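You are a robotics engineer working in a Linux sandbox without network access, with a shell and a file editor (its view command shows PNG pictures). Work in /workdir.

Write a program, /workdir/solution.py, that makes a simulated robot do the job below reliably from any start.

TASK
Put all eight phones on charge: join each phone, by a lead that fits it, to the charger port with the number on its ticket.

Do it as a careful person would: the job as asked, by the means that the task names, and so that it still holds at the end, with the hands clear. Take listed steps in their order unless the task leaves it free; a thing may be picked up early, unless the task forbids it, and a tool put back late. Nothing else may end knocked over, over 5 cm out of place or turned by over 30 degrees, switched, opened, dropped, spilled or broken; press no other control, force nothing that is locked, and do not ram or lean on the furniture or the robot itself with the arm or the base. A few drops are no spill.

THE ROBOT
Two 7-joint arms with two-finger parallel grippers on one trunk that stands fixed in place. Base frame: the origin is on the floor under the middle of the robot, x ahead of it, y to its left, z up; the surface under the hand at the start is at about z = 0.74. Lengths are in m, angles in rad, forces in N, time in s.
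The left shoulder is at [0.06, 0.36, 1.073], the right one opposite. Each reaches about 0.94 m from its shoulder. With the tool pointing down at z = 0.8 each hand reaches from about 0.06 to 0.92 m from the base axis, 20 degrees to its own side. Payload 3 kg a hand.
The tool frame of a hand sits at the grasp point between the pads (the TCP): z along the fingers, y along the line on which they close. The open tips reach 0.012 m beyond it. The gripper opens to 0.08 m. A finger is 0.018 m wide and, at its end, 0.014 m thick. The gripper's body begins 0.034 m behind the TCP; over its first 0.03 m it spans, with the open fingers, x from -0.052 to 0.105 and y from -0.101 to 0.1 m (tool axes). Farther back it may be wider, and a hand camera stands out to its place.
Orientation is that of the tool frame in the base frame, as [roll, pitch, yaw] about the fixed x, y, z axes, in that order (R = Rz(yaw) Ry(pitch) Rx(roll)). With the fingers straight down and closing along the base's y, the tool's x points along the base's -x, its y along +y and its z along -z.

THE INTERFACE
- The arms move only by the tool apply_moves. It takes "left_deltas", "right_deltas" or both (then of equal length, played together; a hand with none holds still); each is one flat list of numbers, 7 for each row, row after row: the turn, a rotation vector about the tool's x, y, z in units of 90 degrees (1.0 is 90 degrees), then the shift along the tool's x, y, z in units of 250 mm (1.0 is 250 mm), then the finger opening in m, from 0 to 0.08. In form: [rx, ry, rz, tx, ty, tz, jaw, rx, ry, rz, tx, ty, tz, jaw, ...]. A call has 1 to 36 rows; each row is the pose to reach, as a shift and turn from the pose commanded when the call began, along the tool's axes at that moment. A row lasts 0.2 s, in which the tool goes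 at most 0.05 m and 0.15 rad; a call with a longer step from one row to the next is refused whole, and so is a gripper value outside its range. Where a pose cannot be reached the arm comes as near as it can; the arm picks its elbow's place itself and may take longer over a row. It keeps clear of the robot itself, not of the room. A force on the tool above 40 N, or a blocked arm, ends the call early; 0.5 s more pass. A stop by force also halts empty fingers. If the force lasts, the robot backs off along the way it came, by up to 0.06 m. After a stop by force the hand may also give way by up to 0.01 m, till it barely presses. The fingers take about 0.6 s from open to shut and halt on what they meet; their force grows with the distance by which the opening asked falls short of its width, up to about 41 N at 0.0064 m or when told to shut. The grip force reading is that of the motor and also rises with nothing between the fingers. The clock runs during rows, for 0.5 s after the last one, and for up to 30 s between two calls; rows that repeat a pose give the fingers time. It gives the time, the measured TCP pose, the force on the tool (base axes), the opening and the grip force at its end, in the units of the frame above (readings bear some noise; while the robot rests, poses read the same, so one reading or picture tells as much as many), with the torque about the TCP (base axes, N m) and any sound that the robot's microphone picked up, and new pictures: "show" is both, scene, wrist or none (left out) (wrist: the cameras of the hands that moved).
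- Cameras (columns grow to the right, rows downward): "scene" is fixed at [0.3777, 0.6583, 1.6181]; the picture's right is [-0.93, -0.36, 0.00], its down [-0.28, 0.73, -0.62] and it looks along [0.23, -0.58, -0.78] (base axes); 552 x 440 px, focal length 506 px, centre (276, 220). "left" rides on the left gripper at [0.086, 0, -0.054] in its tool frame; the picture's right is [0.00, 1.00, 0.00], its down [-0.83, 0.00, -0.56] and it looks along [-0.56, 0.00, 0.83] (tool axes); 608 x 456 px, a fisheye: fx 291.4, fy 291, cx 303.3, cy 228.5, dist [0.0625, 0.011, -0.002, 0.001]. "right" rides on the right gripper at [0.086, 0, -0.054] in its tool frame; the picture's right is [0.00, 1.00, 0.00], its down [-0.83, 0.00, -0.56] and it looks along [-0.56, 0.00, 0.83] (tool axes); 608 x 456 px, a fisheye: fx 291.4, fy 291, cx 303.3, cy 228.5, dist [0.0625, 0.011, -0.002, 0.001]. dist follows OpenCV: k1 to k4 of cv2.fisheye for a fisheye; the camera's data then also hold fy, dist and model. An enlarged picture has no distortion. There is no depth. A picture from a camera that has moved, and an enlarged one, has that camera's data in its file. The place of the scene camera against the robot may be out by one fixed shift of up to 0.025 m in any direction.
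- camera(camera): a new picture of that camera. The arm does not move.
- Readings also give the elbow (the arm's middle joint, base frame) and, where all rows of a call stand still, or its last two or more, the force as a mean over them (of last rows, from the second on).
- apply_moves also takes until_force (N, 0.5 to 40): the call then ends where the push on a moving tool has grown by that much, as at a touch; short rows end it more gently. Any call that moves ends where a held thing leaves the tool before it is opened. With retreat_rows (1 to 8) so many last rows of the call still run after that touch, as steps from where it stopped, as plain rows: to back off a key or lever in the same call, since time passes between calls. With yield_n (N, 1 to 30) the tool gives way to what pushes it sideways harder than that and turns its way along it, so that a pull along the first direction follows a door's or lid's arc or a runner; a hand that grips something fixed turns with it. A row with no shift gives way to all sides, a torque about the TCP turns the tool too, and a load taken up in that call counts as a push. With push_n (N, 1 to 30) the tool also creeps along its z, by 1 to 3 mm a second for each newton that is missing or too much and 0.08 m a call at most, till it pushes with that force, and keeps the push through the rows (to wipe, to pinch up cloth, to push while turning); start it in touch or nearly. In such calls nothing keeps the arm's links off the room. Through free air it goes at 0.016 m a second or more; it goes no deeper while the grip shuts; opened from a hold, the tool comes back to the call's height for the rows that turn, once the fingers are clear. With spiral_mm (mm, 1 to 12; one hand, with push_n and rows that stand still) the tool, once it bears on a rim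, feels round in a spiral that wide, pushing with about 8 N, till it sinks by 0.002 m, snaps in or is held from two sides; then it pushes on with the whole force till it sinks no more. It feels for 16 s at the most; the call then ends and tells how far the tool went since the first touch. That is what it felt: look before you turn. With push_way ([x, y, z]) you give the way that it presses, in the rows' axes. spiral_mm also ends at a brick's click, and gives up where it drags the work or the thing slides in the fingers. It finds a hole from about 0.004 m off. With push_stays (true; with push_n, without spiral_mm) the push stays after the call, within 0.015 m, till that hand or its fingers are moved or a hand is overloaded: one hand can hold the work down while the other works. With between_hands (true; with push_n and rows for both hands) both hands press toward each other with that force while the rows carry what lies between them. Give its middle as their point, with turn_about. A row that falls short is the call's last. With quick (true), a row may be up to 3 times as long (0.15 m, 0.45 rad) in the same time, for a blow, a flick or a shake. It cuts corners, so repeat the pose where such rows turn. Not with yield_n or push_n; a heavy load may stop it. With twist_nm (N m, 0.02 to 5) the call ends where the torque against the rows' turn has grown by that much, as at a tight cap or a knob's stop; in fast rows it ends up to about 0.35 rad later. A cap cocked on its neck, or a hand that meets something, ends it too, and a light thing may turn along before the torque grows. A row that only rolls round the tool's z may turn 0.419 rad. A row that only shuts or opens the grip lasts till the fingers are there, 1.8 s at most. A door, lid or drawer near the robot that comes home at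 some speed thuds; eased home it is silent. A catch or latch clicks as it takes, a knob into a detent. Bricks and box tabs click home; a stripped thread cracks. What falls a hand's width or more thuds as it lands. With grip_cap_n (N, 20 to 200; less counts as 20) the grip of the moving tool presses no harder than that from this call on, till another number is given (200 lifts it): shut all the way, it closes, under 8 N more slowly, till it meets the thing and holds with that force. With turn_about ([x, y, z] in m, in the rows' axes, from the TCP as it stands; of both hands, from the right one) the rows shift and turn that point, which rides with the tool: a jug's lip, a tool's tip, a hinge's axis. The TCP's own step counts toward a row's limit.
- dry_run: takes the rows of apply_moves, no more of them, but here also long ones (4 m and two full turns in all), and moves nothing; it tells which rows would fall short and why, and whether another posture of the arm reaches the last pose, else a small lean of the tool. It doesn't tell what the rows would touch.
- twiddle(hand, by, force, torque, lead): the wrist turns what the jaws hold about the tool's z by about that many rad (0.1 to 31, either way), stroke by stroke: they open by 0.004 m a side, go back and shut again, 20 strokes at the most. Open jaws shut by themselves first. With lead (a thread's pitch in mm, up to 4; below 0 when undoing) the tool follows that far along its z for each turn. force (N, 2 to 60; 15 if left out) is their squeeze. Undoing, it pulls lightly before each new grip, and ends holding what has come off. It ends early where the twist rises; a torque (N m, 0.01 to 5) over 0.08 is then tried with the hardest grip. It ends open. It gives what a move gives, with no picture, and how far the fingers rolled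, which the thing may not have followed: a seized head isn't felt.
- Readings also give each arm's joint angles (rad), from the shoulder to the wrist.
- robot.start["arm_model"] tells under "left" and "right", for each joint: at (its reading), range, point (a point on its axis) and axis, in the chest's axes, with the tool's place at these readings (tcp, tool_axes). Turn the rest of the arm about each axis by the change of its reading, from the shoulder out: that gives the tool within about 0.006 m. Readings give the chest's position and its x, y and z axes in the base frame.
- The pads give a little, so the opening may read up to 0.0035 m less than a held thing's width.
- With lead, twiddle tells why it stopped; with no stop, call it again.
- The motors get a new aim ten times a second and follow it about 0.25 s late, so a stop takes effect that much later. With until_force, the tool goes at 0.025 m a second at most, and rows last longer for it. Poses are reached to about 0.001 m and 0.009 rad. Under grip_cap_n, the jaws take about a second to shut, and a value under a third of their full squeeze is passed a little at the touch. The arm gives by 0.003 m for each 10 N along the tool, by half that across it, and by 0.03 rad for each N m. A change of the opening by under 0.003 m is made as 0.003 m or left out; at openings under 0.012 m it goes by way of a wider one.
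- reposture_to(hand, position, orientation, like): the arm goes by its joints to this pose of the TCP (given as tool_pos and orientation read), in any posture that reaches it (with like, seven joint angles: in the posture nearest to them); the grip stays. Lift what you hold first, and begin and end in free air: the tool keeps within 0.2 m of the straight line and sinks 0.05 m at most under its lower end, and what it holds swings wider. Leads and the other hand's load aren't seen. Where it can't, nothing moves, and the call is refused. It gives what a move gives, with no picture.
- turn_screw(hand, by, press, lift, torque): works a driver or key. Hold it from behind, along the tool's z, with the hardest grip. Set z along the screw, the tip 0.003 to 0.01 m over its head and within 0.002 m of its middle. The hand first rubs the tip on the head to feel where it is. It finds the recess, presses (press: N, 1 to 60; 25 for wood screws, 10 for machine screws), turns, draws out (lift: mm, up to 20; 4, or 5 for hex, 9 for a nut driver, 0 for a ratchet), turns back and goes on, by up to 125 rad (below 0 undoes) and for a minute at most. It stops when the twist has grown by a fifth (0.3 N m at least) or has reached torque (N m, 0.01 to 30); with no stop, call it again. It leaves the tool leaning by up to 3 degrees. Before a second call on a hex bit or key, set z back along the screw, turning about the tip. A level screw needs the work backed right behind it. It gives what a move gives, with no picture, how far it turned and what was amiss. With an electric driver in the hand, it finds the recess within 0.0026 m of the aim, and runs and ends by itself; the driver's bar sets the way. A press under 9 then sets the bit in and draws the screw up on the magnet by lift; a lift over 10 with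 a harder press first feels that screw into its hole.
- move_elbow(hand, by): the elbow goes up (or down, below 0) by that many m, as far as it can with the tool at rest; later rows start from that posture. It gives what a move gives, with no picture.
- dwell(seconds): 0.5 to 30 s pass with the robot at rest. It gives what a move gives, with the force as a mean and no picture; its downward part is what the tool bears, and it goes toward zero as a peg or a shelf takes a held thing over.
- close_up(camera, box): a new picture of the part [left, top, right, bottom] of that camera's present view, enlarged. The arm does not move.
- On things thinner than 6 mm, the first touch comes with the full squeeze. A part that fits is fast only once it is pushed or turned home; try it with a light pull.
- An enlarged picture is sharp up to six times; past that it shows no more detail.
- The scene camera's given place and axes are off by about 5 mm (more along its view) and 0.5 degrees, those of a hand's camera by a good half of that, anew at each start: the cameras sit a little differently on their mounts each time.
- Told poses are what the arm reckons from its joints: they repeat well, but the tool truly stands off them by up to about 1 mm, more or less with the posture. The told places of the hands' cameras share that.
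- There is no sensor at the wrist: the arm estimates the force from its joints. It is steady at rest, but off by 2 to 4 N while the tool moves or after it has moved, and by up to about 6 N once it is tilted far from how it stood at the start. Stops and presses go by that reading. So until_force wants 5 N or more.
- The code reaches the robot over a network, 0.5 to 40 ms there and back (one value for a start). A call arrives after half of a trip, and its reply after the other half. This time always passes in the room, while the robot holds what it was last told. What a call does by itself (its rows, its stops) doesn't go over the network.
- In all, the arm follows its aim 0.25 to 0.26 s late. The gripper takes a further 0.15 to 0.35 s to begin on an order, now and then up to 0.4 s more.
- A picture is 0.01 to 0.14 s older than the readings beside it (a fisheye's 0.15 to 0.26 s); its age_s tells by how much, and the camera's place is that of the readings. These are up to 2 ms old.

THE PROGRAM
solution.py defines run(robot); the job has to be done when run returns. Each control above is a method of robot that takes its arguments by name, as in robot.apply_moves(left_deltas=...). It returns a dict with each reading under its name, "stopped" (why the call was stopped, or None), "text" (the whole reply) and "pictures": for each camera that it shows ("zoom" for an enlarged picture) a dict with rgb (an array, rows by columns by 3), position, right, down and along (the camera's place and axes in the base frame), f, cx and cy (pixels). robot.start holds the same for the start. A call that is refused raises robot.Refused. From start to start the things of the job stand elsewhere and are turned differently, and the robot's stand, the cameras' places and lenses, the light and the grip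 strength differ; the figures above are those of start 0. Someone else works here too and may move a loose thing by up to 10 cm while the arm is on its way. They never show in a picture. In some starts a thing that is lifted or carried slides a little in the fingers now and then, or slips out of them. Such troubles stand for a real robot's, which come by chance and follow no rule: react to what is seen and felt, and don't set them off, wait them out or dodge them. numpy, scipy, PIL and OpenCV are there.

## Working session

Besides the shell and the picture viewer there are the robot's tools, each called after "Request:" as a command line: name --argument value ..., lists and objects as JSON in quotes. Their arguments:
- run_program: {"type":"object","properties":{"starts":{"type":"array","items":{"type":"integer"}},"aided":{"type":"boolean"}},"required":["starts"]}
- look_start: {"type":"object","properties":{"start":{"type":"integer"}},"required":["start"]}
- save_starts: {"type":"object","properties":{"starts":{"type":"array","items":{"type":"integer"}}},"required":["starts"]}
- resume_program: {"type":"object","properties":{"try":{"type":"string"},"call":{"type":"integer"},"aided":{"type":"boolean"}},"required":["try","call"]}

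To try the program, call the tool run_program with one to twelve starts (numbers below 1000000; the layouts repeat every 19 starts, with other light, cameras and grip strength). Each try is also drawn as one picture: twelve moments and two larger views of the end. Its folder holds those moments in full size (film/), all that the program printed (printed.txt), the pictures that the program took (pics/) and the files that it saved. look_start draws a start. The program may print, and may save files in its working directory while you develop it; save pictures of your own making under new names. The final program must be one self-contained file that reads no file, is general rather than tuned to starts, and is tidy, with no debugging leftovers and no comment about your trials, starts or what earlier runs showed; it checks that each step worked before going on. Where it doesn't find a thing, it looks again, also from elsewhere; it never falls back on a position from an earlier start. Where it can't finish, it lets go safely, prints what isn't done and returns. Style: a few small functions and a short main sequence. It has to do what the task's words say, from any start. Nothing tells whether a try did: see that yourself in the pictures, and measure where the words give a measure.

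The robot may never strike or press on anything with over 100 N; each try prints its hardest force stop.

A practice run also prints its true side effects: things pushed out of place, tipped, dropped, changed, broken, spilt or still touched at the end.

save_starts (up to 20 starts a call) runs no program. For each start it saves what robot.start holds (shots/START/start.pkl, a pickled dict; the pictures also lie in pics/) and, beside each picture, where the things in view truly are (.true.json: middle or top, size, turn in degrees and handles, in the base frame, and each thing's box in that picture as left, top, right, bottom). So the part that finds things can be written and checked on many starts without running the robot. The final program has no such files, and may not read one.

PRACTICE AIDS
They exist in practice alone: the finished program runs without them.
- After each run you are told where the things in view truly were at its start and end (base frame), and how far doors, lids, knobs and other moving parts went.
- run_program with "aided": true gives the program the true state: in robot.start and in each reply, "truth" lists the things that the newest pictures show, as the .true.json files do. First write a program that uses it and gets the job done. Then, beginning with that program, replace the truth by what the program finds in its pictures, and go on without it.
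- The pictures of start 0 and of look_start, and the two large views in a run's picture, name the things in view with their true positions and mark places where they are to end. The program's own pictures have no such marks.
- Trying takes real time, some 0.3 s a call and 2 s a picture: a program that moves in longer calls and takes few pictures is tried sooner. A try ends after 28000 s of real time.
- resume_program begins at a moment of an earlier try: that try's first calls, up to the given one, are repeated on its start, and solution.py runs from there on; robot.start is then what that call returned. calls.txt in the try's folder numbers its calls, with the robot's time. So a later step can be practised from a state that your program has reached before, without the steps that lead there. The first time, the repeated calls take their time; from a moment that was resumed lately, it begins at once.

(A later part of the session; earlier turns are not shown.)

```bash
cd /workdir; cat src/c_plugs.py src/d_leads.py
```

```text
# ---------------------------------------------------------------- plugs on the table

Kind = namedtuple('Kind', 'name shade width height tip tip_width tip_height')
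WHITE, BLACK, METAL = range(3)
KINDS = [Kind('A', WHITE, 0.016, 0.008, 0.009, 0.012, 0.0045), Kind('C', WHITE, 0.012, 0.007, 0.0066, 0.0083, 0.0025),
         Kind('A', BLACK, 0.016, 0.008, 0.009, 0.012, 0.0045), Kind('round', BLACK, 0.0094, 0.0094, 0.009, 0.0055, 0.0055)]
BODY, SLEEVE = 0.012, 0.009     # half the length of a plug's body; the length of the sleeve behind it


def ring(x, width, height, bevel):
    """The corners of a bevelled cross section."""
    return [(x, a * (width / 2 - u), b * (height / 2 - v)) for a, b in product((-1, 1), (-1, 1)) for u, v in ((0, bevel), (bevel, 0))]


def shape(kind):
    """The shade and the corners of a plug's sleeve, tip and body."""
    bevel, tip_bevel = (0.0016, 0.0016) if kind.name == 'round' else (0.0011, 0.0003)
    sleeve = ring(-BODY - SLEEVE, 0.0044, 0.0044, 0.0013) + ring(-BODY, 0.0055, 0.0055, 0.0016)
    tip = [ring(x, kind.tip_width, kind.tip_height, tip_bevel) for x in (BODY - 0.0002, BODY + kind.tip - 0.0008)]
    body = [ring(side * (BODY - 0.0002 - bevel + less), kind.width - 2 * less, kind.height - 2 * less, bevel - less)
            for side in (-1, 1) for less in (0, bevel)]
    return [(kind.shade, np.array(sleeve)), (METAL, np.vstack(tip)), (kind.shade, np.vstack(body))]


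SHAPES = {kind: shape(kind) for kind in KINDS}


class Plug:
    """A plug with the middle of its body at x, y, z; if z is left out it rests on the table."""
    phone = None    # the phone whose lead it belongs to, if it sits in a port

    def __init__(self, kind, x, y, heading, roll=0.0, pitch=0.0, z=None):
        self.kind, self.end = kind, int(kind.name != 'A')
        self.heading, self.roll, self.pitch, self.axes = wrap(heading), wrap(2 * roll) / 2, pitch, turn(heading, pitch, roll)
        self.resting = -min((corners @ self.axes[2]).min() for _, corners in SHAPES[kind])
        self.pos = np.array([x, y, self.resting if z is None else z])
        self.tail = self.pos - (BODY + SLEEVE) * self.axes[:, 0]

    def pose(self):
        return np.array([*self.pos[:2], self.heading, self.roll, self.pitch, self.pos[2]])

    def parts(self):
        return [(shade, self.pos + corners @ self.axes.T) for shade, corners in SHAPES[self.kind]]


def match(picture, plug):
    """How well a picture's odds of white, black and metal bear out this plug."""
    parts = [(shade, picture.cells(corners)) for shade, corners in plug.parts()]
    points = np.vstack([cells for _, cells in parts])
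    low, high = np.int32(points.min(0)) - 1, np.int32(points.max(0)) + 3
    if np.any(low < 0) or np.any(high > picture.odds.shape[1:]):
        return -9.0
    fine = np.full((high - low) * 4, 3, np.uint8)
    for shade, cells in parts:
        cv2.fillConvexPoly(fine, cv2.convexHull(np.int32(((cells - low) * 4 + 1.5)[:, ::-1] * 16)), shade, shift=4)
    return sum(weight * np.sum(cv2.resize(np.float32(fine == shade), None, fx=0.25, fy=0.25, interpolation=cv2.INTER_AREA)
                               * picture.odds[shade, low[0]:high[0], low[1]:high[1]])
               for shade, weight in ((plug.kind.shade, 1), (METAL, 2))) * (picture.step * 100) ** 2


def refine(pictures, plug, free, reach, within):
    """The plug that matches the pictures best near the given one, with so many numbers of its pose set free."""
    start, units = plug.pose(), np.diag([0.001, 0.001, 0.06, 0.25, 0.08, 0.001])[:free]
    best = minimize(lambda x: -sum(match(picture, Plug(plug.kind, *start + x @ units)) for picture in pictures), np.zeros(free),
                    method='Nelder-Mead', options={'initial_simplex': reach * (np.eye(free + 1, free) - 1 / (free + 1)),
                                                   'xatol': within, 'fatol': 9, 'maxfev': 700})
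    plug = Plug(plug.kind, *start + best.x @ units)
    plug.score = -best.fun
    return plug


class Outlines:
    """A close picture's outlines, as odds that are high just inside a white, black or metal thing and low just outside."""
    step = 0.00025

    def __init__(self, view, near, blur):
        self.view, self.scale = view, np.linalg.norm(near - view.pos) / view.f / self.step
        logs = np.log(cv2.resize(np.float32(view.rgb), None, fx=self.scale, fy=self.scale, interpolation=cv2.INTER_AREA) + 8)
        tint, light, sigma = logs[..., 2] - logs[..., 0], logs[..., 1], blur / self.step
        self.odds = np.float32([-6 * sigma ** 0.7 * ndimage.gaussian_laplace(tint + gain * light, sigma) for gain in (0.7, -0.7, 0)])

    def cells(self, points):
        return ((self.view.project(points) + 0.5) * self.scale - 0.5)[..., ::-1]


def measure(views, plug):
    """How exactly a plug lies, from close pictures taken from two sides."""
    rough, sharp = ([Outlines(view, plug.pos, blur) for view in views] for blur in (0.001, 0.0003))
    guesses = [max((Plug(plug.kind, *plug.pose()[:3], roll, 0, z) for z in np.arange(0.004, 0.016, 0.001)),
                   key=lambda guess: sum(match(picture, guess) for picture in rough))
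               for roll in (0, 0.8, -0.8, 1.57)[:2 if plug.kind.name == 'round' else 4]]
    fits = [refine(sharp, refine(rough, guess, 6, 2, 0.15), 6, 0.7, 0.1) for guess in guesses]
    seen = refine(sharp, max(fits, key=lambda fit: fit.score), 6, 0.4, 0.03)
    seen.fits = [round(float(fit.score), 2) for fit in fits]; seen.low = seen.pos[2] - seen.resting  # dev
    seen.pos[2] = seen.resting if seen.pos[2] < seen.resting + 0.0013 else seen.pos[2] + 0.0005
    return seen


def lift_in_grip(view, plug):
    """How much higher than this plug the one in the fingers shows, by the front edge of its body."""
    rises, edge = span(0.008, 0.0002), plug.pos + [BODY - 0.001, 0, plug.kind.height / 2 - 0.0003]
    light = np.log(view.sample(plane(edge, UP, [0, 1, 0], rises, span(0.002, 0.0002))).max(-1).mean(1) + 8)
    change = ndimage.gaussian_filter1d(light, 1.5, order=1) * (1 if plug.kind.shade == BLACK else -1)
    first = np.argmax((change == ndimage.maximum_filter1d(change, 7)) & (change > 0.4 * change.max()))
    return rises[first] - 0.001 * (plug.kind.shade == WHITE)     # a white body merges with its bright tip


def sits_askew(view, kind, port):
    """Whether the plug at a port plainly stands at an angle to it."""
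    picture = Outlines(view, port, 0.0004)
    straight, *slanted = (max(match(picture, Plug(kind, port[0] + x - BODY, port[1] + y - 0.016 * yaw, yaw, z=port[2]))
                              for x in span(0.003, 0.001) for y in span(0.001, 0.0005)) for yaw in (0, 0.2, -0.2, 0.3, -0.3))
    print('seated', round(straight, 2), round(max(slanted), 2))  # dev
    return max(slanted) > max(1.5 * straight, 0.2)


class Map:
    """Pictures from one place laid out on the table's level, and what is white, black or metal there."""
    LEVEL, step = 0.003, 0.0005

    def __init__(self, views, low, high):
        self.eye, self.low = views[0].pos, np.array(low)
        self.grid = plane([0, 0, self.LEVEL], [1, 0, 0], [0, 1, 0], *(np.arange(a, b, self.step) for a, b in zip(low, high)))
        weights = [np.float32(ramp(view.inset(self.grid), 0, 40))[..., None] for view in views]
        self.rgb = sum(view.sample(self.grid) * w for view, w in zip(views, weights)) / (sum(weights) + 1e-6)
        smooth = cv2.GaussianBlur(self.rgb, (0, 0), 0.5) + 8
        top = (sum(weights)[..., 0] > 0) & on_table(self.grid)
        ratio = smooth / np.median(smooth[top], axis=0)
        tint = np.log(ratio[..., 2] / ratio[..., 0])
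        wood = np.float32(top & (abs(tint) < 0.05))
        local = [cv2.blur(a, (round(0.08 / self.step),) * 2) + 0.01 for a in (wood * ratio[..., 1], wood)]
        self.light = light = ratio[..., 1] * local[1] / local[0]
        self.covered = np.maximum(ramp(tint - np.clip(0.22 * light, 0.14, 0.31), -0.08, 0.08), 1 - ramp(light, 0.4, 0.55))
        shades = [ramp(light, 1.0, 1.5), 1 - ramp(light, 0.75, 1.0), ramp(light, 0.65, 0.9) * (1 - 0.3 * ramp(light, 1.45, 1.8))]
        self.odds = np.float32(np.where(top, 2 * np.array(shades) * self.covered - 1, -0.3))

    def cells(self, points):
        """Where points in space show in the map, as row and column."""
        rays = points - self.eye
        return (self.eye[:2] + rays[..., :2] * (self.LEVEL - self.eye[2]) / rays[..., 2:] - self.low) / self.step

    def at(self, layer, places):
        """A layer's values at places on the table."""
        cells = np.clip(np.int32((places[..., :2] - self.low) / self.step + 0.5), 0, np.array(layer.shape) - 1)
        return layer[cells[..., 0], cells[..., 1]]

    def guesses(self, shade, x, y, heading):
        """The plugs of each kind, flat or on edge and pointing either way, that fit best near a place; the likeliest first."""
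        plugs = [Plug(kind, x, y, heading + flip, roll) for kind in KINDS if kind.shade == shade
                 for flip in (0, np.pi) for roll in (0, 1.57)[:1 if kind.name == 'round' else 2]]
        return sorted((refine([self], plug, 3, 2, 0.06) for plug in plugs), key=lambda plug: -plug.score)

    def sights(self):
        """The plugs that show in the map: for each a list of what it may be, the likeliest first."""
        step = 3 * self.step
        odds = [cv2.blur(layer, (3, 3))[::3, ::3] for layer in self.odds]
        window = plane([0, 0], [1, 0], [0, 1], span(0.024, step), span(0.024, step))
        headings, found, kept = np.arange(36) * np.pi / 18, [], []
        for shade in (WHITE, BLACK):
            scores = []
            for heading in headings:
                along, across = np.moveaxis(window @ turn(heading)[:2, :2], -1, 0)
                masks = [(abs(along) < BODY) & (abs(across) < 0.005), (abs(along - BODY - 0.004) < 0.003) & (abs(across) < 0.003)]
                scores.append(sum(weight * cv2.filter2D(odds[layer], -1, np.float32(mask / mask.sum()))
                                  for layer, mask, weight in zip((shade, METAL), masks, (1, 0.5))))
            best, which = np.max(scores, axis=0), np.argmax(scores, axis=0)
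            for row, col in np.argwhere((best > 0.3) & (best == ndimage.maximum_filter(best, 9))):
                x, y = self.low + np.array([row, col]) * step
                if x < -0.04 or abs(y) > 0.175:
                    found.append(self.guesses(shade, x, y, headings[which[row, col]]))
        for guesses in sorted(found, key=lambda guesses: -guesses[0].score):
            best = guesses[0]
            if best.score > 1.4 and all(np.any(abs(((best.pos - other.pos) @ turn(other.heading))[:2]) > [0.022, 0.007]) for other, *_ in kept):
                unlike = {}
                for plug in guesses:
                    unlike.setdefault((plug.end, abs(wrap(plug.heading - best.heading)) > 1), plug)
                kept.append([plug for plug in unlike.values() if plug.score > best.score - 1])
        return kept


def on_table(points, margin=0.0):
    """Whether points lie over the table's free top."""
    x, y = points[..., 0], abs(points[..., 1])
    return (x > -0.116 + margin) & (x < 0.293 - margin) & (y < 0.485 - margin) & ((y > 0.19 + margin) | (x < -0.006 - margin))

# ---------------------------------------------------------------- leads on the table

LEAD_LENGTH, STRIDE = 0.434, 0.005
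Lead = namedtuple('Lead', 'plugs path shade')   # from end 0 (the charger's) to end 1; a plug out of sight is None
Front = namedtuple('Front', 'places headings costs parents')


class Tracer:
    """Follows the cables of one shade through a map."""
    BENDS = np.array([0, 0.06, -0.06, 0.14, -0.14, 0.25, -0.25, 0.4, -0.4, 0.6, -0.6, 0.85, -0.85])

    def __init__(self, scene, shade):
        self.scene = scene
        sigma = 0.0012 / scene.step
        bright = np.log(scene.light) * (1 if shade == WHITE else -1)
        self.layers = [ndimage.gaussian_filter(bright, sigma, order) * sigma ** sum(order)
                       for order in ((1, 0), (0, 1), (2, 0), (1, 1), (0, 2))]
        self.layers.append(np.where(on_table(scene.grid), ramp(scene.odds[shade], -0.8, 0.4), 0.85))

    def likeness(self, places, headings):
        """From 0 to 1: how much a cable seems to run through these places along these headings."""
        x, y, xx, xy, yy, shade = (self.scene.at(layer, places) for layer in self.layers)
        u, v = -np.sin(headings), np.cos(headings)
        across, along = xx * u * u + 2 * xy * u * v + yy * v * v, xx * v * v - 2 * xy * u * v + yy * u * u
        ridge = ramp(-across - 0.7 * abs(x * u + y * v) - 0.5 * abs(along), 0, 0.15) ** 0.5
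        return np.maximum(ridge, 0.4 * (shade > 0.9)) * shade

    def follow(self, plug):
        """The likeliest courses of the cable that leaves a plug, stride by stride, the cheapest first."""
        fronts = [Front(plug.tail[None, :2], np.array([plug.heading + np.pi]), np.zeros(1), [0])]
        while len(fronts) * STRIDE < 0.8 * LEAD_LENGTH:
            last = fronts[-1]
            parents = np.repeat(np.arange(len(last.costs)), len(self.BENDS))
            headings = (last.headings[:, None] + self.BENDS).ravel()
            strides = STRIDE * np.c_[np.cos(headings), np.sin(headings)]
            places = last.places[parents] + strides
            seen = (self.likeness(places, headings) + self.likeness(places - strides / 2, headings)) / 2
            costs = (last.costs[:, None] + 2.5 * self.BENDS ** 2).ravel() + 1 - seen
            order = np.argsort(costs)[:4000]
            cells = np.round(np.c_[places[order] / 0.0015, headings[order] / 0.2]) @ [1e6, 1e3, 1]
            keep = order[np.sort(np.unique(cells, return_index=True)[1])[:500]]
            fronts.append(Front(places[keep], headings[keep], costs[keep], parents[keep]))
        return fronts


def course(fronts, count, index):
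    path = []
    for front in fronts[count::-1]:
        path.append(front.places[index])
        index = front.parents[index]
    return np.array(path[::-1])


def join(first, second):
    """The cost and path of the best whole cable made of a course from each end; a stretch may be out of sight."""
    whole, best = round(LEAD_LENGTH / STRIDE), (99, 0, 0, 0, 0)
    for i, missing in product(range(10, len(first), 2), (-2, -1, 0, 1, 2, 3, 6, 12, 20, 30)):
        j = whole - i - missing
        if not 0 < j < len(second):
            continue
        a, b = (Front(*(part[:40] for part in front)) for front in (first[i], second[j]))
        gap = (b.places[None] - a.places[:, None]) @ [1, 1j] * np.exp(-1j * a.headings)[:, None]
        if missing > 3:
            fault = missing + 3 + ramp(abs(gap) - missing * STRIDE, -0.005, 0.1) * 200
        else:
            fault = ((gap.imag / 0.002) ** 2 + (gap.real / 0.004) ** 2 + 2.5 * wrap(b.headings - a.headings[:, None] - np.pi) ** 2
                     + np.log1p(((gap.real - missing * STRIDE) / 0.005) ** 2) * 2)
        total = a.costs[:, None] + b.costs + fault
        best = min(best, (total.min(), i, j, *np.unravel_index(total.argmin(), total.shape)))
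    cost, i, j, m, n = best
    return cost, np.vstack([course(first, i, m), course(second, j, n)[::-1]])


def leave_table(fronts):
    """The cost and path of the best course that runs on to the rack or over an edge."""
    totals = [front.costs + 99 * on_table(front.places, -0.01) - 0.05 * count for count, front in enumerate(fronts)]
    count = int(np.argmin([total.min() for total in totals]))
    return min(totals[count].min(), 20), course(fronts, count, totals[count].argmin())


def pair_cost(a, b, former):
    """Two plugs more likely belong together if they lie side by side, or if they did at the last look."""
    def same(old, new):
        return old and np.linalg.norm(old.pos - new.pos) < 0.01
    return (min(np.linalg.norm(a.pos - b.pos) / 0.05 + abs(wrap(a.heading - b.heading)), 4)
            - 8 * any(same(lead.plugs[0], a) and same(lead.plugs[1], b) for lead in former))


def lead_offers(scene, shade, sights, former):
    """Each way to make a lead of one or two of the plugs seen, as (cost, the sights that it uses, lead)."""
    tracer = Tracer(scene, shade)
    index = {plug: i for i, sight in enumerate(sights) for plug in sight if plug.kind.shade == shade}
    fronts = {plug: tracer.follow(plug) for plug in index}
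    loose = {plug: leave_table(fronts[plug]) for plug in index}
    offers = [(20 + cost * (not plug.phone) - 8 * plug.score, {index[plug]}, Lead((None, plug), path[::-1], shade) if plug.end
               else Lead((plug, None), path, shade)) for plug, (cost, path) in loose.items()]
    for a, b in product(index, index):
        if a.end < b.end and index[a] != index[b] and not (a.phone and b.phone):
            cost, path = join(fronts[a], fronts[b])
            for plug, other, way in ((a, b, 1), (b, a, -1)):
                if other.phone and 22 + loose[plug][0] < cost:
                    cost, path = 22 + loose[plug][0], loose[plug][1][::way]
            offers.append((cost + pair_cost(a, b, former) - 8 * (a.score + b.score), {index[a], index[b]}, Lead((a, b), path, shade)))
    return offers


def cheapest(offers, free):
    """The cost and leads of the cheapest set of offers that uses no sight twice."""
    if not free:
        return 0, []
    choices = [cheapest(offers, free - {min(free)})]
    for cost, used, lead in offers:
        if min(free) in used and used <= free:
            rest, leads = cheapest(offers, free - used)
            choices.append((cost + rest, [lead] + leads))
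    return min(choices, key=lambda choice: choice[0])


def find_leads(scene, sights, former):
    """Pair the plugs up by their cables."""
    offers = [lead_offers(scene, shade, sights, former) for shade in (WHITE, BLACK)]
    scene.offers = offers  # dev
    return [lead for some in offers for lead in cheapest(some, {i for _, used, _ in some for i in used})[1]]


def spine(lead, step=0.0005):
    """Closely spaced points along a lead, through the bodies of its plugs."""
    first, last = ([(plug.pos + 0.009 * plug.axes[:, 0])[:2]] if plug and not plug.phone else [] for plug in lead.plugs)
    path = np.vstack([*first, lead.path, *last])
    reach = np.r_[0, np.cumsum(np.linalg.norm(np.diff(path, axis=0), axis=1))]
    return np.column_stack([np.interp(np.arange(0, max(reach[-1], 3 * step), step), reach, part) for part in path.T])


def burdens(scene, leads):
    """How often each lead passes under another: the lower cable's sheen is broken at a crossing."""
    spines, breaks = [spine(lead) for lead in leads], []
    for lead, points in zip(leads, spines):
        ahead = np.gradient(ndimage.gaussian_filter1d(points, 4, axis=0, mode='nearest'), axis=0)
        aside = ahead[:, ::-1] * [1, -1] / (np.linalg.norm(ahead, axis=1, keepdims=True) + 1e-9)
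        sheen = np.log([scene.at(scene.light, points + aside * by) for by in span(0.0005, 0.0005)])
        sheen = sheen.max(0) if lead.shade == WHITE else -sheen.min(0)
        breaks.append(ndimage.grey_closing(sheen, 60) - sheen)
    under = np.zeros(len(leads))
    for i, j in combinations(range(len(leads)), 2):
        gaps, nearest = cKDTree(spines[j]).query(spines[i])
        for (zone,) in ndimage.find_objects(ndimage.label(gaps < 0.004)[0]):
            if gaps[zone].min() < 0.001:
                middle, half = zone.start + gaps[zone].argmin(), (zone.stop - zone.start) // 2 + 4
                mine, other = (breaks[k][max(at - half, 0):at + half + 1].max() for k, at in ((i, middle), (j, nearest[middle])))
                share = ramp(np.log((mine + 0.01) / (other + 0.01)), -0.5, 0.5)
                under[[i, j]] += share, 1 - share
    return under
```

```bash
cd /workdir; cat src/e_plan.py src/f_hands.py
```

```text
# ---------------------------------------------------------------- where the hand can grip

# What stands in the hand's way, each as (front, least and most distance from the rack's middle line, top).
OBSTACLES = [(-0.04, -1, 0.14, 0.04), (-0.003, -1, 0.186, 0.04),    # the lower row's plugs and step
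             (0.06, -1, 0.14, 0.09), (0.097, -1, 0.186, 0.09),      # the upper row's
             (0.185, -1, 0.186, 0.2),                               # the charger with its plugs
             (0.325, -1, 9, 9), (0.278, 0.5, 9, 9)]                 # the wall, and the door frame beyond the table
GRIPPER = np.array([a + 1j * b for a in (-0.026, 0.026) for b in span(0.102, 0.0085)]
                   + [a + 1j * b for a in np.linspace(-0.105, 0.052, 18) for b in (-0.017, 0.017)])
FINGERS = np.array([a + 1j * b for a in span(0.009, 0.0045) for b in span(0.028, 0.007)])
GRIP_AT = -0.007    # where the fingers take a plug, from the middle of its body: its front stays free for the other hand
Pull = namedtuple('Pull', 'cost place yaw goal goal_yaw')


def hand_fits(arm, places, yaws, height=FINGER_TIP, margin=0.005):
    """Whether the upright hand can stand at this height over these places, turned to these yaws."""
    places, yaws = np.asarray(places), wrap(np.asarray(yaws))
    fits = (abs(places - arm.shoulder) > NEAR) & (arm.side * yaws > -2.7) & (arm.side * yaws < 1.9)
    for outline, bottom in ((GRIPPER, height + 0.034), (FINGERS, height - FINGER_TIP)):
        points = places[..., None] + np.exp(1j * yaws)[..., None] * outline
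        x, y = points.real + margin, abs(points.imag) - margin
        for front, inner, outer, top in OBSTACLES:
            fits = fits & ~((x > front) & (y > inner) & (y < outer) & (top > bottom)).any(-1)
    return fits


def grip_yaw(arm, place, heading, most=0.72):
    """The yaw at which the hand can close on a thing that lies along heading: at most so far askew, or facing about."""
    ways = sorted(product((0, np.pi), span(most, 0.08)), key=lambda way: abs(way[1]) + 0.16 * way[0])
    yaws = wrap(heading + np.sum(ways, axis=1))
    return next(iter(yaws[hand_fits(arm, place, yaws)]), None)


class Table:
    """What lies on an arm's side of the rack. Anchors are the plugged-in ends of leads whose other end is still loose."""

    def __init__(self, arm, scene, anchors, former, tried):
        self.arm, self.scene, self.tried, sights = arm, scene, tried, scene.sights()
        self.plugs = [sight[0] for sight in sights if sight[0].score > 1.9]
        self.leads = find_leads(scene, sights + [[anchor] for anchor in anchors], former)

    def crowded(self, plug):
        """Whether another plug lies where the fingers would go."""
        others = [flat(p.pos) + np.exp(1j * p.heading) * (a + 0.5j * b * p.kind.width) for p in self.plugs
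                  for a in span(0.018, 0.006) for b in (-1, 1) if np.linalg.norm(p.pos - plug.pos) > 0.007]
        others = (np.array(others) - flat(plug.pos)) * np.exp(-1j * plug.heading)
        return np.any((abs(others.real - GRIP_AT) < 0.011) & (abs(others.imag) < plug.kind.width / 2 + 0.017))

    def clutter(self, path, plugs):
        """A map of what lies on the table, apart from this stretch of cable and these plugs."""
        own = np.zeros(self.scene.light.shape, np.uint8)
        bodies = [(plug.pos + np.outer([-0.012, 0.014], plug.axes[:, 0]), 0.024) for plug in plugs if plug]
        for points, width in [(spot(path), 0.008)] + bodies:
            cv2.polylines(own, [np.int32((points[:, :2] - self.scene.low)[:, ::-1] / Map.step)], False, 1, round(width / Map.step))
        return np.float32(np.where(on_table(self.scene.grid), self.scene.covered * (1 - own), 0))

    def crowding(self, path, plugs):
        """A map of how bad each place is to leave a plug at."""
        clutter, grid = self.clutter(path, plugs), self.scene.grid
        near = cv2.GaussianBlur(cv2.resize(clutter, None, fx=0.25, fy=0.25, interpolation=cv2.INTER_AREA), (0, 0), 7)
        return (25 * cv2.resize(near, clutter.shape[::-1])
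                + 10 * ~on_table(grid, 0.012) + 2 * ~on_table(grid, 0.035) + 0.5 * ~on_table(grid, 0.06))

    def tries(self, place):
        """How often the fingers have gone for this place since the last plug went in."""
        return sum(abs(place - other) < 0.012 for other in self.tried)

    def hindrance(self, lead, path, place, yaw, half):
        """From 0 to 20: how much lies where the fingers would close, up to so far to each side of a place on a lead's path."""
        pads = np.add.outer(span(0.011, 0.001), 1j * span(half, 0.001))
        return min(0.3 * self.scene.at(self.clutter(path, lead.plugs), spot(place + pads * np.exp(1j * yaw))).sum(), 20)

    def awkward(self, lead):
        """From 0 to 1.5: how hard it is to get hold of a lead's charger end."""
        plug = lead.plugs[0]
        if not plug or self.crowded(plug) or grip_yaw(self.arm, flat(plug.pos), plug.heading, 0.48) is None:
            return 1.5
        path = flat(spine(lead, STRIDE))[:20]
        return 0.06 * self.hindrance(lead._replace(plugs=[plug]), path, flat(plug.pos + GRIP_AT * plug.axes[:, 0]), plug.heading, 0.024)

    def cable_grips(self, lead, end):
        """Where the fingers can take a lead's cable: (cost, length from this end, place, yaw)."""
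        path, other, grips = flat(spine(lead, STRIDE))[::1 - 2 * end], lead.plugs[1 - end], []
        for i in range(10, min(len(path) - 3, 26 if other and other.phone else 60), 2):
            place, heading = path[i], wrap(2 * np.angle(path[i + 2] - path[i - 2])) / 2
            yaw = grip_yaw(self.arm, place, heading, 0.48)
            if yaw is not None and on_table(spot(place), 0.01):
                own = (np.r_[path[:i - 6], path[i + 7:]] - place) * np.exp(-1j * yaw)
                cost = self.hindrance(lead, path, place, yaw, 0.022) + 3 * abs(np.sin(yaw - heading)) + 8 * self.tries(place)
                cost += 10 * np.any((abs(own.real) < 0.011) & (abs(own.imag) < 0.023))
                grips.append((cost + 8 * i * STRIDE, i * STRIDE - 0.009, place, yaw))
        return grips

    def faults(self, plug, length, goals, crowding):
        """How badly a plug will lie once its cable, held at this length from it, is pulled to each of the goals."""
        away = flat(plug.pos) - goals
        places = np.where(abs(away) > length, goals + away * length / abs(away), flat(plug.pos))
        headings = plug.heading + wrap(np.angle(away) - plug.heading) * ramp(abs(away) - length, 0, 0.04)
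        return (self.scene.at(crowding, spot(places)) + 6 * ~hand_fits(self.arm, places, headings)
                + 2 * ~hand_fits(self.arm, places, headings, margin=0.025))

    def plan_pull(self, lead, end):
        """How to pull a lead by its cable so that the plug at this end comes to lie free; None if there is no way."""
        plug, other, pulls = lead.plugs[end], lead.plugs[1 - end], []
        path, goals = flat(spine(lead, STRIDE))[::1 - 2 * end], self.places(-0.08, 0.24, 0.2, 0.46, 0.02)
        crowdings = [self.crowding(path[:30], [plug]), self.crowding(path, lead.plugs)]
        for cost, length, place, yaw in self.cable_grips(lead, end):
            twist = wrap(np.angle((flat(plug.pos) - goals) / (flat(plug.pos) - place)))
            yaws = yaw + np.clip(twist, -0.9, 0.9)
            cost += 6 * abs(goals - place) + 3 * ramp(abs(twist), 0.9, 1.6) + self.faults(plug, length, goals, crowdings[length > 0.13])
            cost += 99 * (abs(flat(plug.pos) - goals) < length + 0.025) + 99 * (abs(twist) > 1.6)
            for share in (0.33, 0.67, 1):
                cost += 99 * ~hand_fits(self.arm, place + share * (goals - place), yaw + share * (yaws - yaw))
            if other and other.phone:
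                cost += 99 * (abs(goals - flat(other.phone.ports[0])) > LEAD_LENGTH - length - 0.025)
            pulls.append(Pull(cost.min(), place, yaw, goals[cost.argmin()], yaws[cost.argmin()]))
        return min((pull for pull in pulls if pull.cost < 90), key=lambda pull: pull.cost, default=None)

    def places(self, front, back, inner, outer, step):
        """A grid of places on this side of the table."""
        return np.add.outer(np.arange(front, back + step / 2, step), 1j * self.arm.side * np.arange(inner, outer + step / 2, step)).ravel()

    def free_place(self, lead, yaw, port=None):
        """A free place to lay an end of this lead at, where the hand fits at this yaw, and within the cable's reach of a port."""
        places = self.places(0.02, 0.16, 0.33, 0.43, 0.01)
        cost = self.scene.at(self.crowding(flat(spine(lead, STRIDE)), lead.plugs), spot(places))
        cost += 6 * abs(places - 0.1 - 0.38j * self.arm.side) + 99 * ~hand_fits(self.arm, places, yaw, margin=0.025)
        if port is not None:
            cost += 50 * ramp(abs(places - flat(port)), 0.38, 0.48)
        return places[np.argmin(cost + [0.5 * self.tries(place) for place in places])]

# ---------------------------------------------------------------- picking up and laying down

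GAP = 0.0025    # between an open finger and the plug
HANGING = 0.5   # the height of the hand at which a lead hangs clear of the table

# How a plug is held: its middle in the tool frame, the hand's lean at which it lies level, its roll,
# and whether it was set square in the fingers rather than picked off the table.
Hold = namedtuple('Hold', 'kind middle lean roll square')


def look_down(arm):
    """A map of this arm's side of the table."""
    arm.jaw = 0.08
    arm.rise(0.18)
    arm.jaw, post = 0.03, (np.array([0.11, arm.side * 0.335, 0.39]), tool_axes(0, -0.35))
    arm.move(*post, rest=2)
    arm.unwind()
    arm.go(*post)
    xs, ys = (-0.21, 0.045, 0.3), np.sort(arm.side * np.array([-0.03, 0.27, 0.57]))
    views = [arm.look(plane([0, 0, 0], [1, 0, 0], [0, 1, 0], xs[i:i + 2], ys[j:j + 2]), 0.004) for i in (0, 1) for j in (0, 1)]
    arm.views = views  # dev
    return Map(views, [xs[0], ys[0]], [xs[2], ys[2]])


def hover(arm, place, axes):
    """Bring the hand over a place on the table."""
    if arm.pos[2] > 0.17:
        arm.go(spot(place, 0.16), axes)
    arm.go(spot(place, 0.06), axes, rest=2)


def touch_down(arm, pos, axes):
    """Lower the hand to a place on the table, slowly and by feel at the end."""
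    arm.go(pos + 0.016 * UP, axes, step=0.02)
    arm.move(pos, axes, until_force=7, rest=1)


def let_go(arm, by=0.012):
    """Open the fingers by so much and draw the hand straight up."""
    arm.grip(min(arm.width + by, 0.08))
    arm.move(arm.pos + 0.045 * UP, step=0.02)


def inspect(arm, plug, yaw):
    """Look at a plug from close by, aslant and then from behind; gives how exactly it lies."""
    place, views = flat(plug.pos), []
    asides = place + 1j * np.exp(1j * yaw) * arm.side * np.array([0.08, -0.08, 0.05, -0.05, 0.025, -0.025, 0])
    for where in (asides[np.argmax(hand_fits(arm, asides, yaw, 0.06))], place):
        hover(arm, where, tool_axes(yaw))
        views.append(arm.look(plug.pos, 0.04))
    seen = measure(views, plug)
    note('pair', *views, plug, seen); print('close', seen.kind.name, seen.kind.shade, 'at', seen.pos, 'd', (1e3 * (seen.pos - plug.pos)).round(1), 'hd %.2f yaw %.2f roll %.2f pitch %.2f low %.1f score %.2f' % (seen.heading, yaw, seen.roll, seen.pitch, seen.low * 1e3, seen.score), seen.fits)  # dev
    if seen.score < (0.45 if plug.kind.shade == WHITE else 0.2) or abs(flat(seen.pos) - place) > 0.012:
        raise Failed('the plug is no longer where it was seen')
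    return seen


def take_plug(arm, plug, yaw, lean):
    """Grip a plug, if possible so that it lies level when the hand leans by this much, and raise it."""
    about = np.pi * (abs(wrap(yaw - plug.heading)) > np.pi / 2)
    pitch = 0 if about else np.clip(lean + plug.pitch, -0.35 * ramp(plug.pos[0], 0.2, 0.12), lean + 0.05)
    skew, width = abs(wrap(yaw + about - plug.heading)), plug.kind.width * np.cos(plug.roll) + plug.kind.height * abs(np.sin(plug.roll))
    opening = arm.jaw = width / np.cos(skew) + 0.018 * np.tan(skew) + 2 * GAP
    axes, middle = tool_axes(yaw, pitch), plug.pos + GRIP_AT * plug.axes[:, 0]
    roll = plug.roll * (plug.kind.name != 'round')
    depth = min(plug.kind.height / 2 + 0.0015 * abs(np.sin(roll)), middle[2] - 0.0006 - 0.009 * abs(np.sin(pitch)))
    pos = middle + (depth - FINGER_TIP) * axes[:, 2]
    touch_down(arm, pos, axes)
    print('down', (1e3 * (arm.pos - pos)).round(1), arm.reply['stopped'] is not None, 'depth %.1f' % (1e3 * depth))  # dev
    if arm.pos[2] > pos[2] + depth + 0.0008:
        raise Failed('a finger came down on something')
    arm.grip(0)
    print('width %.1f of %.1f' % (1e3 * arm.width, 1e3 * width))  # dev
    if arm.width > width + 0.0003:      # a cable has got in between: grip above it
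        arm.grip(opening)
        arm.move(pos + depth * UP, axes, rest=1)
        arm.grip(0)
        print('again %.1f' % (1e3 * arm.width))  # dev
    if abs(roll) > 0.6 and arm.holds(plug.kind.height):     # the squeeze has set it on edge
        roll = np.sign(roll) * np.pi / 2
    elif abs(roll) < 0.6 and arm.holds(plug.kind.width - 0.0012):   # or flat
        roll = 0.0
    elif not (width - 0.003 < arm.width < width + 0.0003 or holds_square(arm, plug.kind)):
        raise Failed('the fingers did not close on the plug alone')
    hold = Hold(plug.kind, (plug.pos - arm.pos) @ tool_axes(plug.heading, pitch) * [1, 0, 1], pitch - plug.pitch, roll, False)
    arm.go(arm.pos + 0.02 * UP - 0.003 * plug.axes[:, 0], step=0.01)
    return hold


def take_cable(arm, table, place, yaw):
    """Pinch a cable that lies on the table."""
    table.tried.append(place)
    arm.jaw = 0.015
    hover(arm, place, tool_axes(yaw))
    touch_down(arm, spot(place, FINGER_TIP + 0.0002), tool_axes(yaw))
    arm.grip(0)
    print('cable', round(arm.pos[2], 4), arm.width)  # dev
    if not 0.0006 < arm.width < 0.0026:
        raise Failed('the fingers did not close on the cable alone')


def drag(arm, table, pull):
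    """Pull a lead along the table by its cable."""
    note('drag', *pull[1:]); print('drag', np.round(pull, 3))  # dev
    take_cable(arm, table, pull.place, pull.yaw)
    arm.go(spot(pull.place, 0.025), step=0.012)
    arm.go(spot(pull.goal, 0.025), tool_axes(pull.goal_yaw), step=0.02)
    arm.move(spot(pull.goal, 0.016), until_force=7, rest=1)
    let_go(arm)


def lift_off(arm):
    """Raise the held plug from the table, on this side of the rack."""
    arm.go(arm.pos + [-0.012, -arm.side * 0.005, 0.035], step=0.02)
    y = abs(arm.pos[1])
    arm.go(np.array([min(arm.pos[0], 0.12), arm.side * min(y, max(y - 0.05, 0.32)), 0.14]), step=0.03)


def hang_out(arm, place, yaw):
    """Lift the held lead till it hangs over a place, free of all the others."""
    arm.go(np.array([min(arm.pos[0], 0.15), np.clip(arm.pos[1], -0.4, 0.4), 0.2]), step=0.02)
    arm.go(spot(place, HANGING), tool_axes(yaw), step=0.02, rest=3)
    print('hang', np.round(place, 3)); note('hang', arm.look([spot(place), spot(place, 0.25)], 0.15), place)  # dev


def put_down(arm, place, yaw, lean=0.0):
    """Lay what the hand holds on the table."""
    print('put', np.round(place, 3), round(yaw, 2), round(lean, 2))  # dev
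    axes = tool_axes(yaw, np.clip(lean, 0, 0.14))
    arm.rise(0.06)
    arm.go(spot(place, np.clip(arm.pos[2], 0.06, 0.14)), axes, step=0.025)
    touch_down(arm, spot(place, 0.0145), axes)
    let_go(arm)


def leave_rack(arm):
    """Lift what the hand holds clear of the rack and the charger."""
    arm.go(np.array([min(arm.pos[0], 0.17), arm.pos[1], max(arm.pos[2], 0.13)]), step=0.02)


def give_up(arm):
    """After a step that failed: lay down whatever the hand carries, and raise the hand."""
    if arm.jaw == 0 and arm.width > 0.0006 and arm.pos[2] > 0.025:
        with suppress(Failed):
            leave_rack(arm)
            return put_down(arm, 0.08 + 0.36j * arm.side, 0.5 * arm.side)
    let_go(arm, 0.012 if abs(arm.pos[1]) > 0.19 else 0.004)


# ---------------------------------------------------------------- plugging in

def lean_for(arm, port):
    """How far the hand has to lean forward to reach a port."""
    return 0.14 * (abs(flat(port) - arm.shoulder) > FAR)


def fit_for(hold, least):
    """Whether a plug held like this can be pushed into a port at which the hand has to lean by least."""
    return abs(hold.roll) < 0.08 and least - (0.06 if hold.kind.name == 'A' else 0.25) < hold.lean < 0.35


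def holds_square(arm, kind):
    """Whether the fingers are shut on the sides of such a plug; a round one may be turned any way."""
    return arm.holds(kind.width) or (kind.name == 'round' and arm.holds(kind.width + 0.0026))


def facing(arm, hold, gap=0.0):
    """The pose in which the other hand, pointing at the held plug's tip, has its fingers round the body's front."""
    axes = arm.axes @ tool_axes(0, hold.lean).T @ turn(roll=hold.roll)
    return (arm.pos + arm.axes @ hold.middle + (FINGER_TIP + 0.004 + gap) * axes[:, 0],
            axes @ [[0, 0, -1], [-arm.side, 0, 0], [0, arm.side, 0]])


def regrip(arm, helper, hold, lean):
    """Have the other hand take the held plug and turn it square to the fingers, which then grip it anew."""
    kind = hold.kind
    hold = hold._replace(roll=hold.roll + np.pi * arm.side * (kind.name == 'C' and arm.side * hold.roll < -0.9))
    square = Hold(kind, np.array([GRIP_AT, 0, FINGER_TIP - kind.height / 2 - 0.0005]), lean, 0.0, True)
    if arm.pos[2] < 0.3:
        arm.go(np.array([0.04, arm.side * min(abs(arm.pos[1]), 0.25), 0.2]), tool_axes())
    arm.go(np.array([0.04, arm.side * 0.08, 0.26]), tool_axes(-arm.side * np.pi / 2, 0.7 + hold.lean), rest=2)
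    try:
        helper.jaw = kind.height + 0.013
        helper.go(*facing(arm, hold, 0.1))
        helper.go(*facing(arm, hold, 0.025), step=0.02, rest=1)
        helper.move(*facing(arm, hold), until_force=7, rest=1)
        print('helper', (1e3 * (helper.pos - facing(arm, hold)[0])).round(1), helper.reply['stopped'] is not None, 'roll %.2f' % hold.roll)  # dev
        helper.grip(0)
        print('helper width %.1f' % (1e3 * helper.width)); note('g', arm.look(arm.pos + arm.axes @ [-0.006, 0, 0.008], 0.026))  # dev
        if not kind.height - 0.0022 < helper.width < kind.height + 0.003:
            raise Failed('the other hand did not get hold of the plug')
        arm.grip(kind.width + 0.009)
        helper.move(*facing(arm, square), rest=2)
        print('turned', (1e3 * (helper.pos - facing(arm, square)[0])).round(1), 'width %.1f' % (1e3 * helper.width))  # dev
        arm.grip(0)
    finally:
        helper.grip(kind.height + 0.009)
        helper.move(helper.pos - 0.08 * helper.axes[:, 2], step=0.02)
        park(helper)
    print('regripped %.1f' % (1e3 * arm.width)); note('g', arm.look(arm.pos + arm.axes @ [-0.006, 0, 0.008], 0.026))  # dev
    arm.go(np.array([0.06, arm.side * 0.2, 0.2]), tool_axes(0, lean))
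    if not holds_square(arm, kind):
        raise Failed('the plug did not sit square in the fingers')
    return square


def approach(arm, at_mouth, axes, aside):
    """Bring the held plug before a port. Coming down aside of it, the hand sweeps cables out of the way."""
    arm.go(spot(flat(at_mouth) - 0.021 + 1j * aside, max(at_mouth[2] + 0.025, 0.12)), axes, step=0.025)
    arm.go(at_mouth + [-0.013, aside, 0.02], axes, step=0.03)
    for y in (aside, -0.4 * aside) if aside else ():
        arm.move(at_mouth + [-0.007, y, 0], axes, until_force=10)
    arm.move(at_mouth - [0.009, 0, 0], axes, until_force=10, rest=2)
    return np.linalg.norm(arm.pos - at_mouth + [0.009, 0, 0]) < 0.003


def aim(arm, hold, port):
    """By how much the hand has to shift for the held plug to meet a phone's port; None if the plug has moved in the fingers."""
    middle, is_round = arm.pos + arm.axes @ hold.middle, hold.kind.name == 'round'
    view = arm.look(arm.pos + arm.axes @ [-0.006, 0, 0.008], 0.026)
    seen, score = find_port(view, port, hold.kind.name)
    lift = lift_in_grip(view, Plug(hold.kind, *middle[:2], 0, z=middle[2])) - 0.3 * max(arm.width - hold.kind.width, 0)
    note('port', view, hold.kind, arm.pos, arm.axes, hold.middle, port); print('port', (1e3 * (seen - port)).round(1), round(score, 2), 'lift %.1f' % (1e3 * lift), arm.width)  # dev
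    shift = (seen - port) * (score > 0.15 and np.linalg.norm(seen - port) < 0.0025)
    if is_round and not hold.square:
        return shift - lift * UP if abs(lift) < 0.0013 else None
    return shift if abs(lift) < 0.003 else None


def push_home(arm, kind, at_mouth, axes):
    """Push the held plug straight into the port before it; gives whether it snapped in."""
    arm.go(at_mouth - [0.003, 0, 0], axes, step=0.003)
    arm.heard('snap')
    for force in (24, 33):
        arm.move(at_mouth + [kind.tip + 0.009, 0, 0], axes, until_force=force, step=0.001)
        print('push', arm.reply['stopped'] is not None, (1e3 * (arm.pos - at_mouth)).round(1), arm.force.round(0), arm.sounds)  # dev
        if arm.heard('snap'):
            return True
    note('stuck', arm.look(arm.pos + arm.axes @ [-0.006, 0, 0.008], 0.026))  # dev
    arm.move(at_mouth - [0.012, 0, 0], axes, step=0.003)
    return False


def plug_in(arm, helper, hold, phone, end):
    """Plug the held plug into its port and let it go."""
    port = phone.ports[end]
    lean = lean_for(arm, port)
    well_held = fit_for(hold, lean)
    for aside in (0, 0.03, -0.03) if end else (0, 0):
        if not well_held:
            hold = regrip(arm, helper, hold, lean)
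        axes = tool_axes(0, hold.lean)
        at_mouth = port - axes @ hold.middle - [BODY + hold.kind.tip, 0, 0]
        there = approach(arm, at_mouth, axes, arm.side * aside)
        if arm.width < 0.004:
            raise Failed('the plug slipped out of the fingers')
        if not there: print('not there', (1e3 * (arm.pos - at_mouth)).round(1))  # dev
        if not end: note('port', arm.look(arm.pos + arm.axes @ [-0.006, 0, 0.008], 0.026), hold.kind, arm.pos, arm.axes, hold.middle, port); print('port A')  # dev
        shift = aim(arm, hold, port) if end and there else np.zeros(3)
        if there and shift is not None and push_home(arm, hold.kind, at_mouth + shift, axes):
            let_go(arm, 0.004)
            phone.seated[end] = True
            note('done', arm.look(port - [0.02, 0, 0], 0.04)); print('== in', phone.number, end, round(arm.reply['time']))  # dev
            return
        well_held = end and shift is not None and (hold.square or not aside)
        leave_rack(arm)
    raise Failed(f'the {hold.kind.name} plug for ticket {phone.number} did not snap in')


def unplug(arm, phone, end):
    """Grip the plug that sits in a port and draw it out; gives how it is held."""
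    kind, port = phone.kinds[end], phone.ports[end]
    hold = Hold(kind, np.array([GRIP_AT, 0, FINGER_TIP - kind.height / 2]), lean_for(arm, port), 0.0, True)
    axes = tool_axes(0, hold.lean)
    pos = port - axes @ hold.middle - [BODY, 0, 0]
    arm.jaw = kind.width + (0.012 if end else 0.002)
    arm.go(spot(flat(pos) - 0.012, 0.2), axes)
    arm.go(pos + 0.02 * UP, axes, step=0.03, rest=1)
    arm.move(pos, axes, until_force=15, rest=1)
    arm.grip(0)
    print('unplug', (1e3 * (arm.pos - pos)).round(1), arm.width); note('g', arm.look(arm.pos + arm.axes @ [-0.006, 0, 0.008], 0.04))  # dev
    if not holds_square(arm, kind) or not arm.move(arm.pos - [0.02, 0, 0], step=0.002, rest=1):
        let_go(arm, 0.004)
        raise Failed('the plug did not come out of its port')
    phone.seated[end] = False
    leave_rack(arm)
    return hold
```

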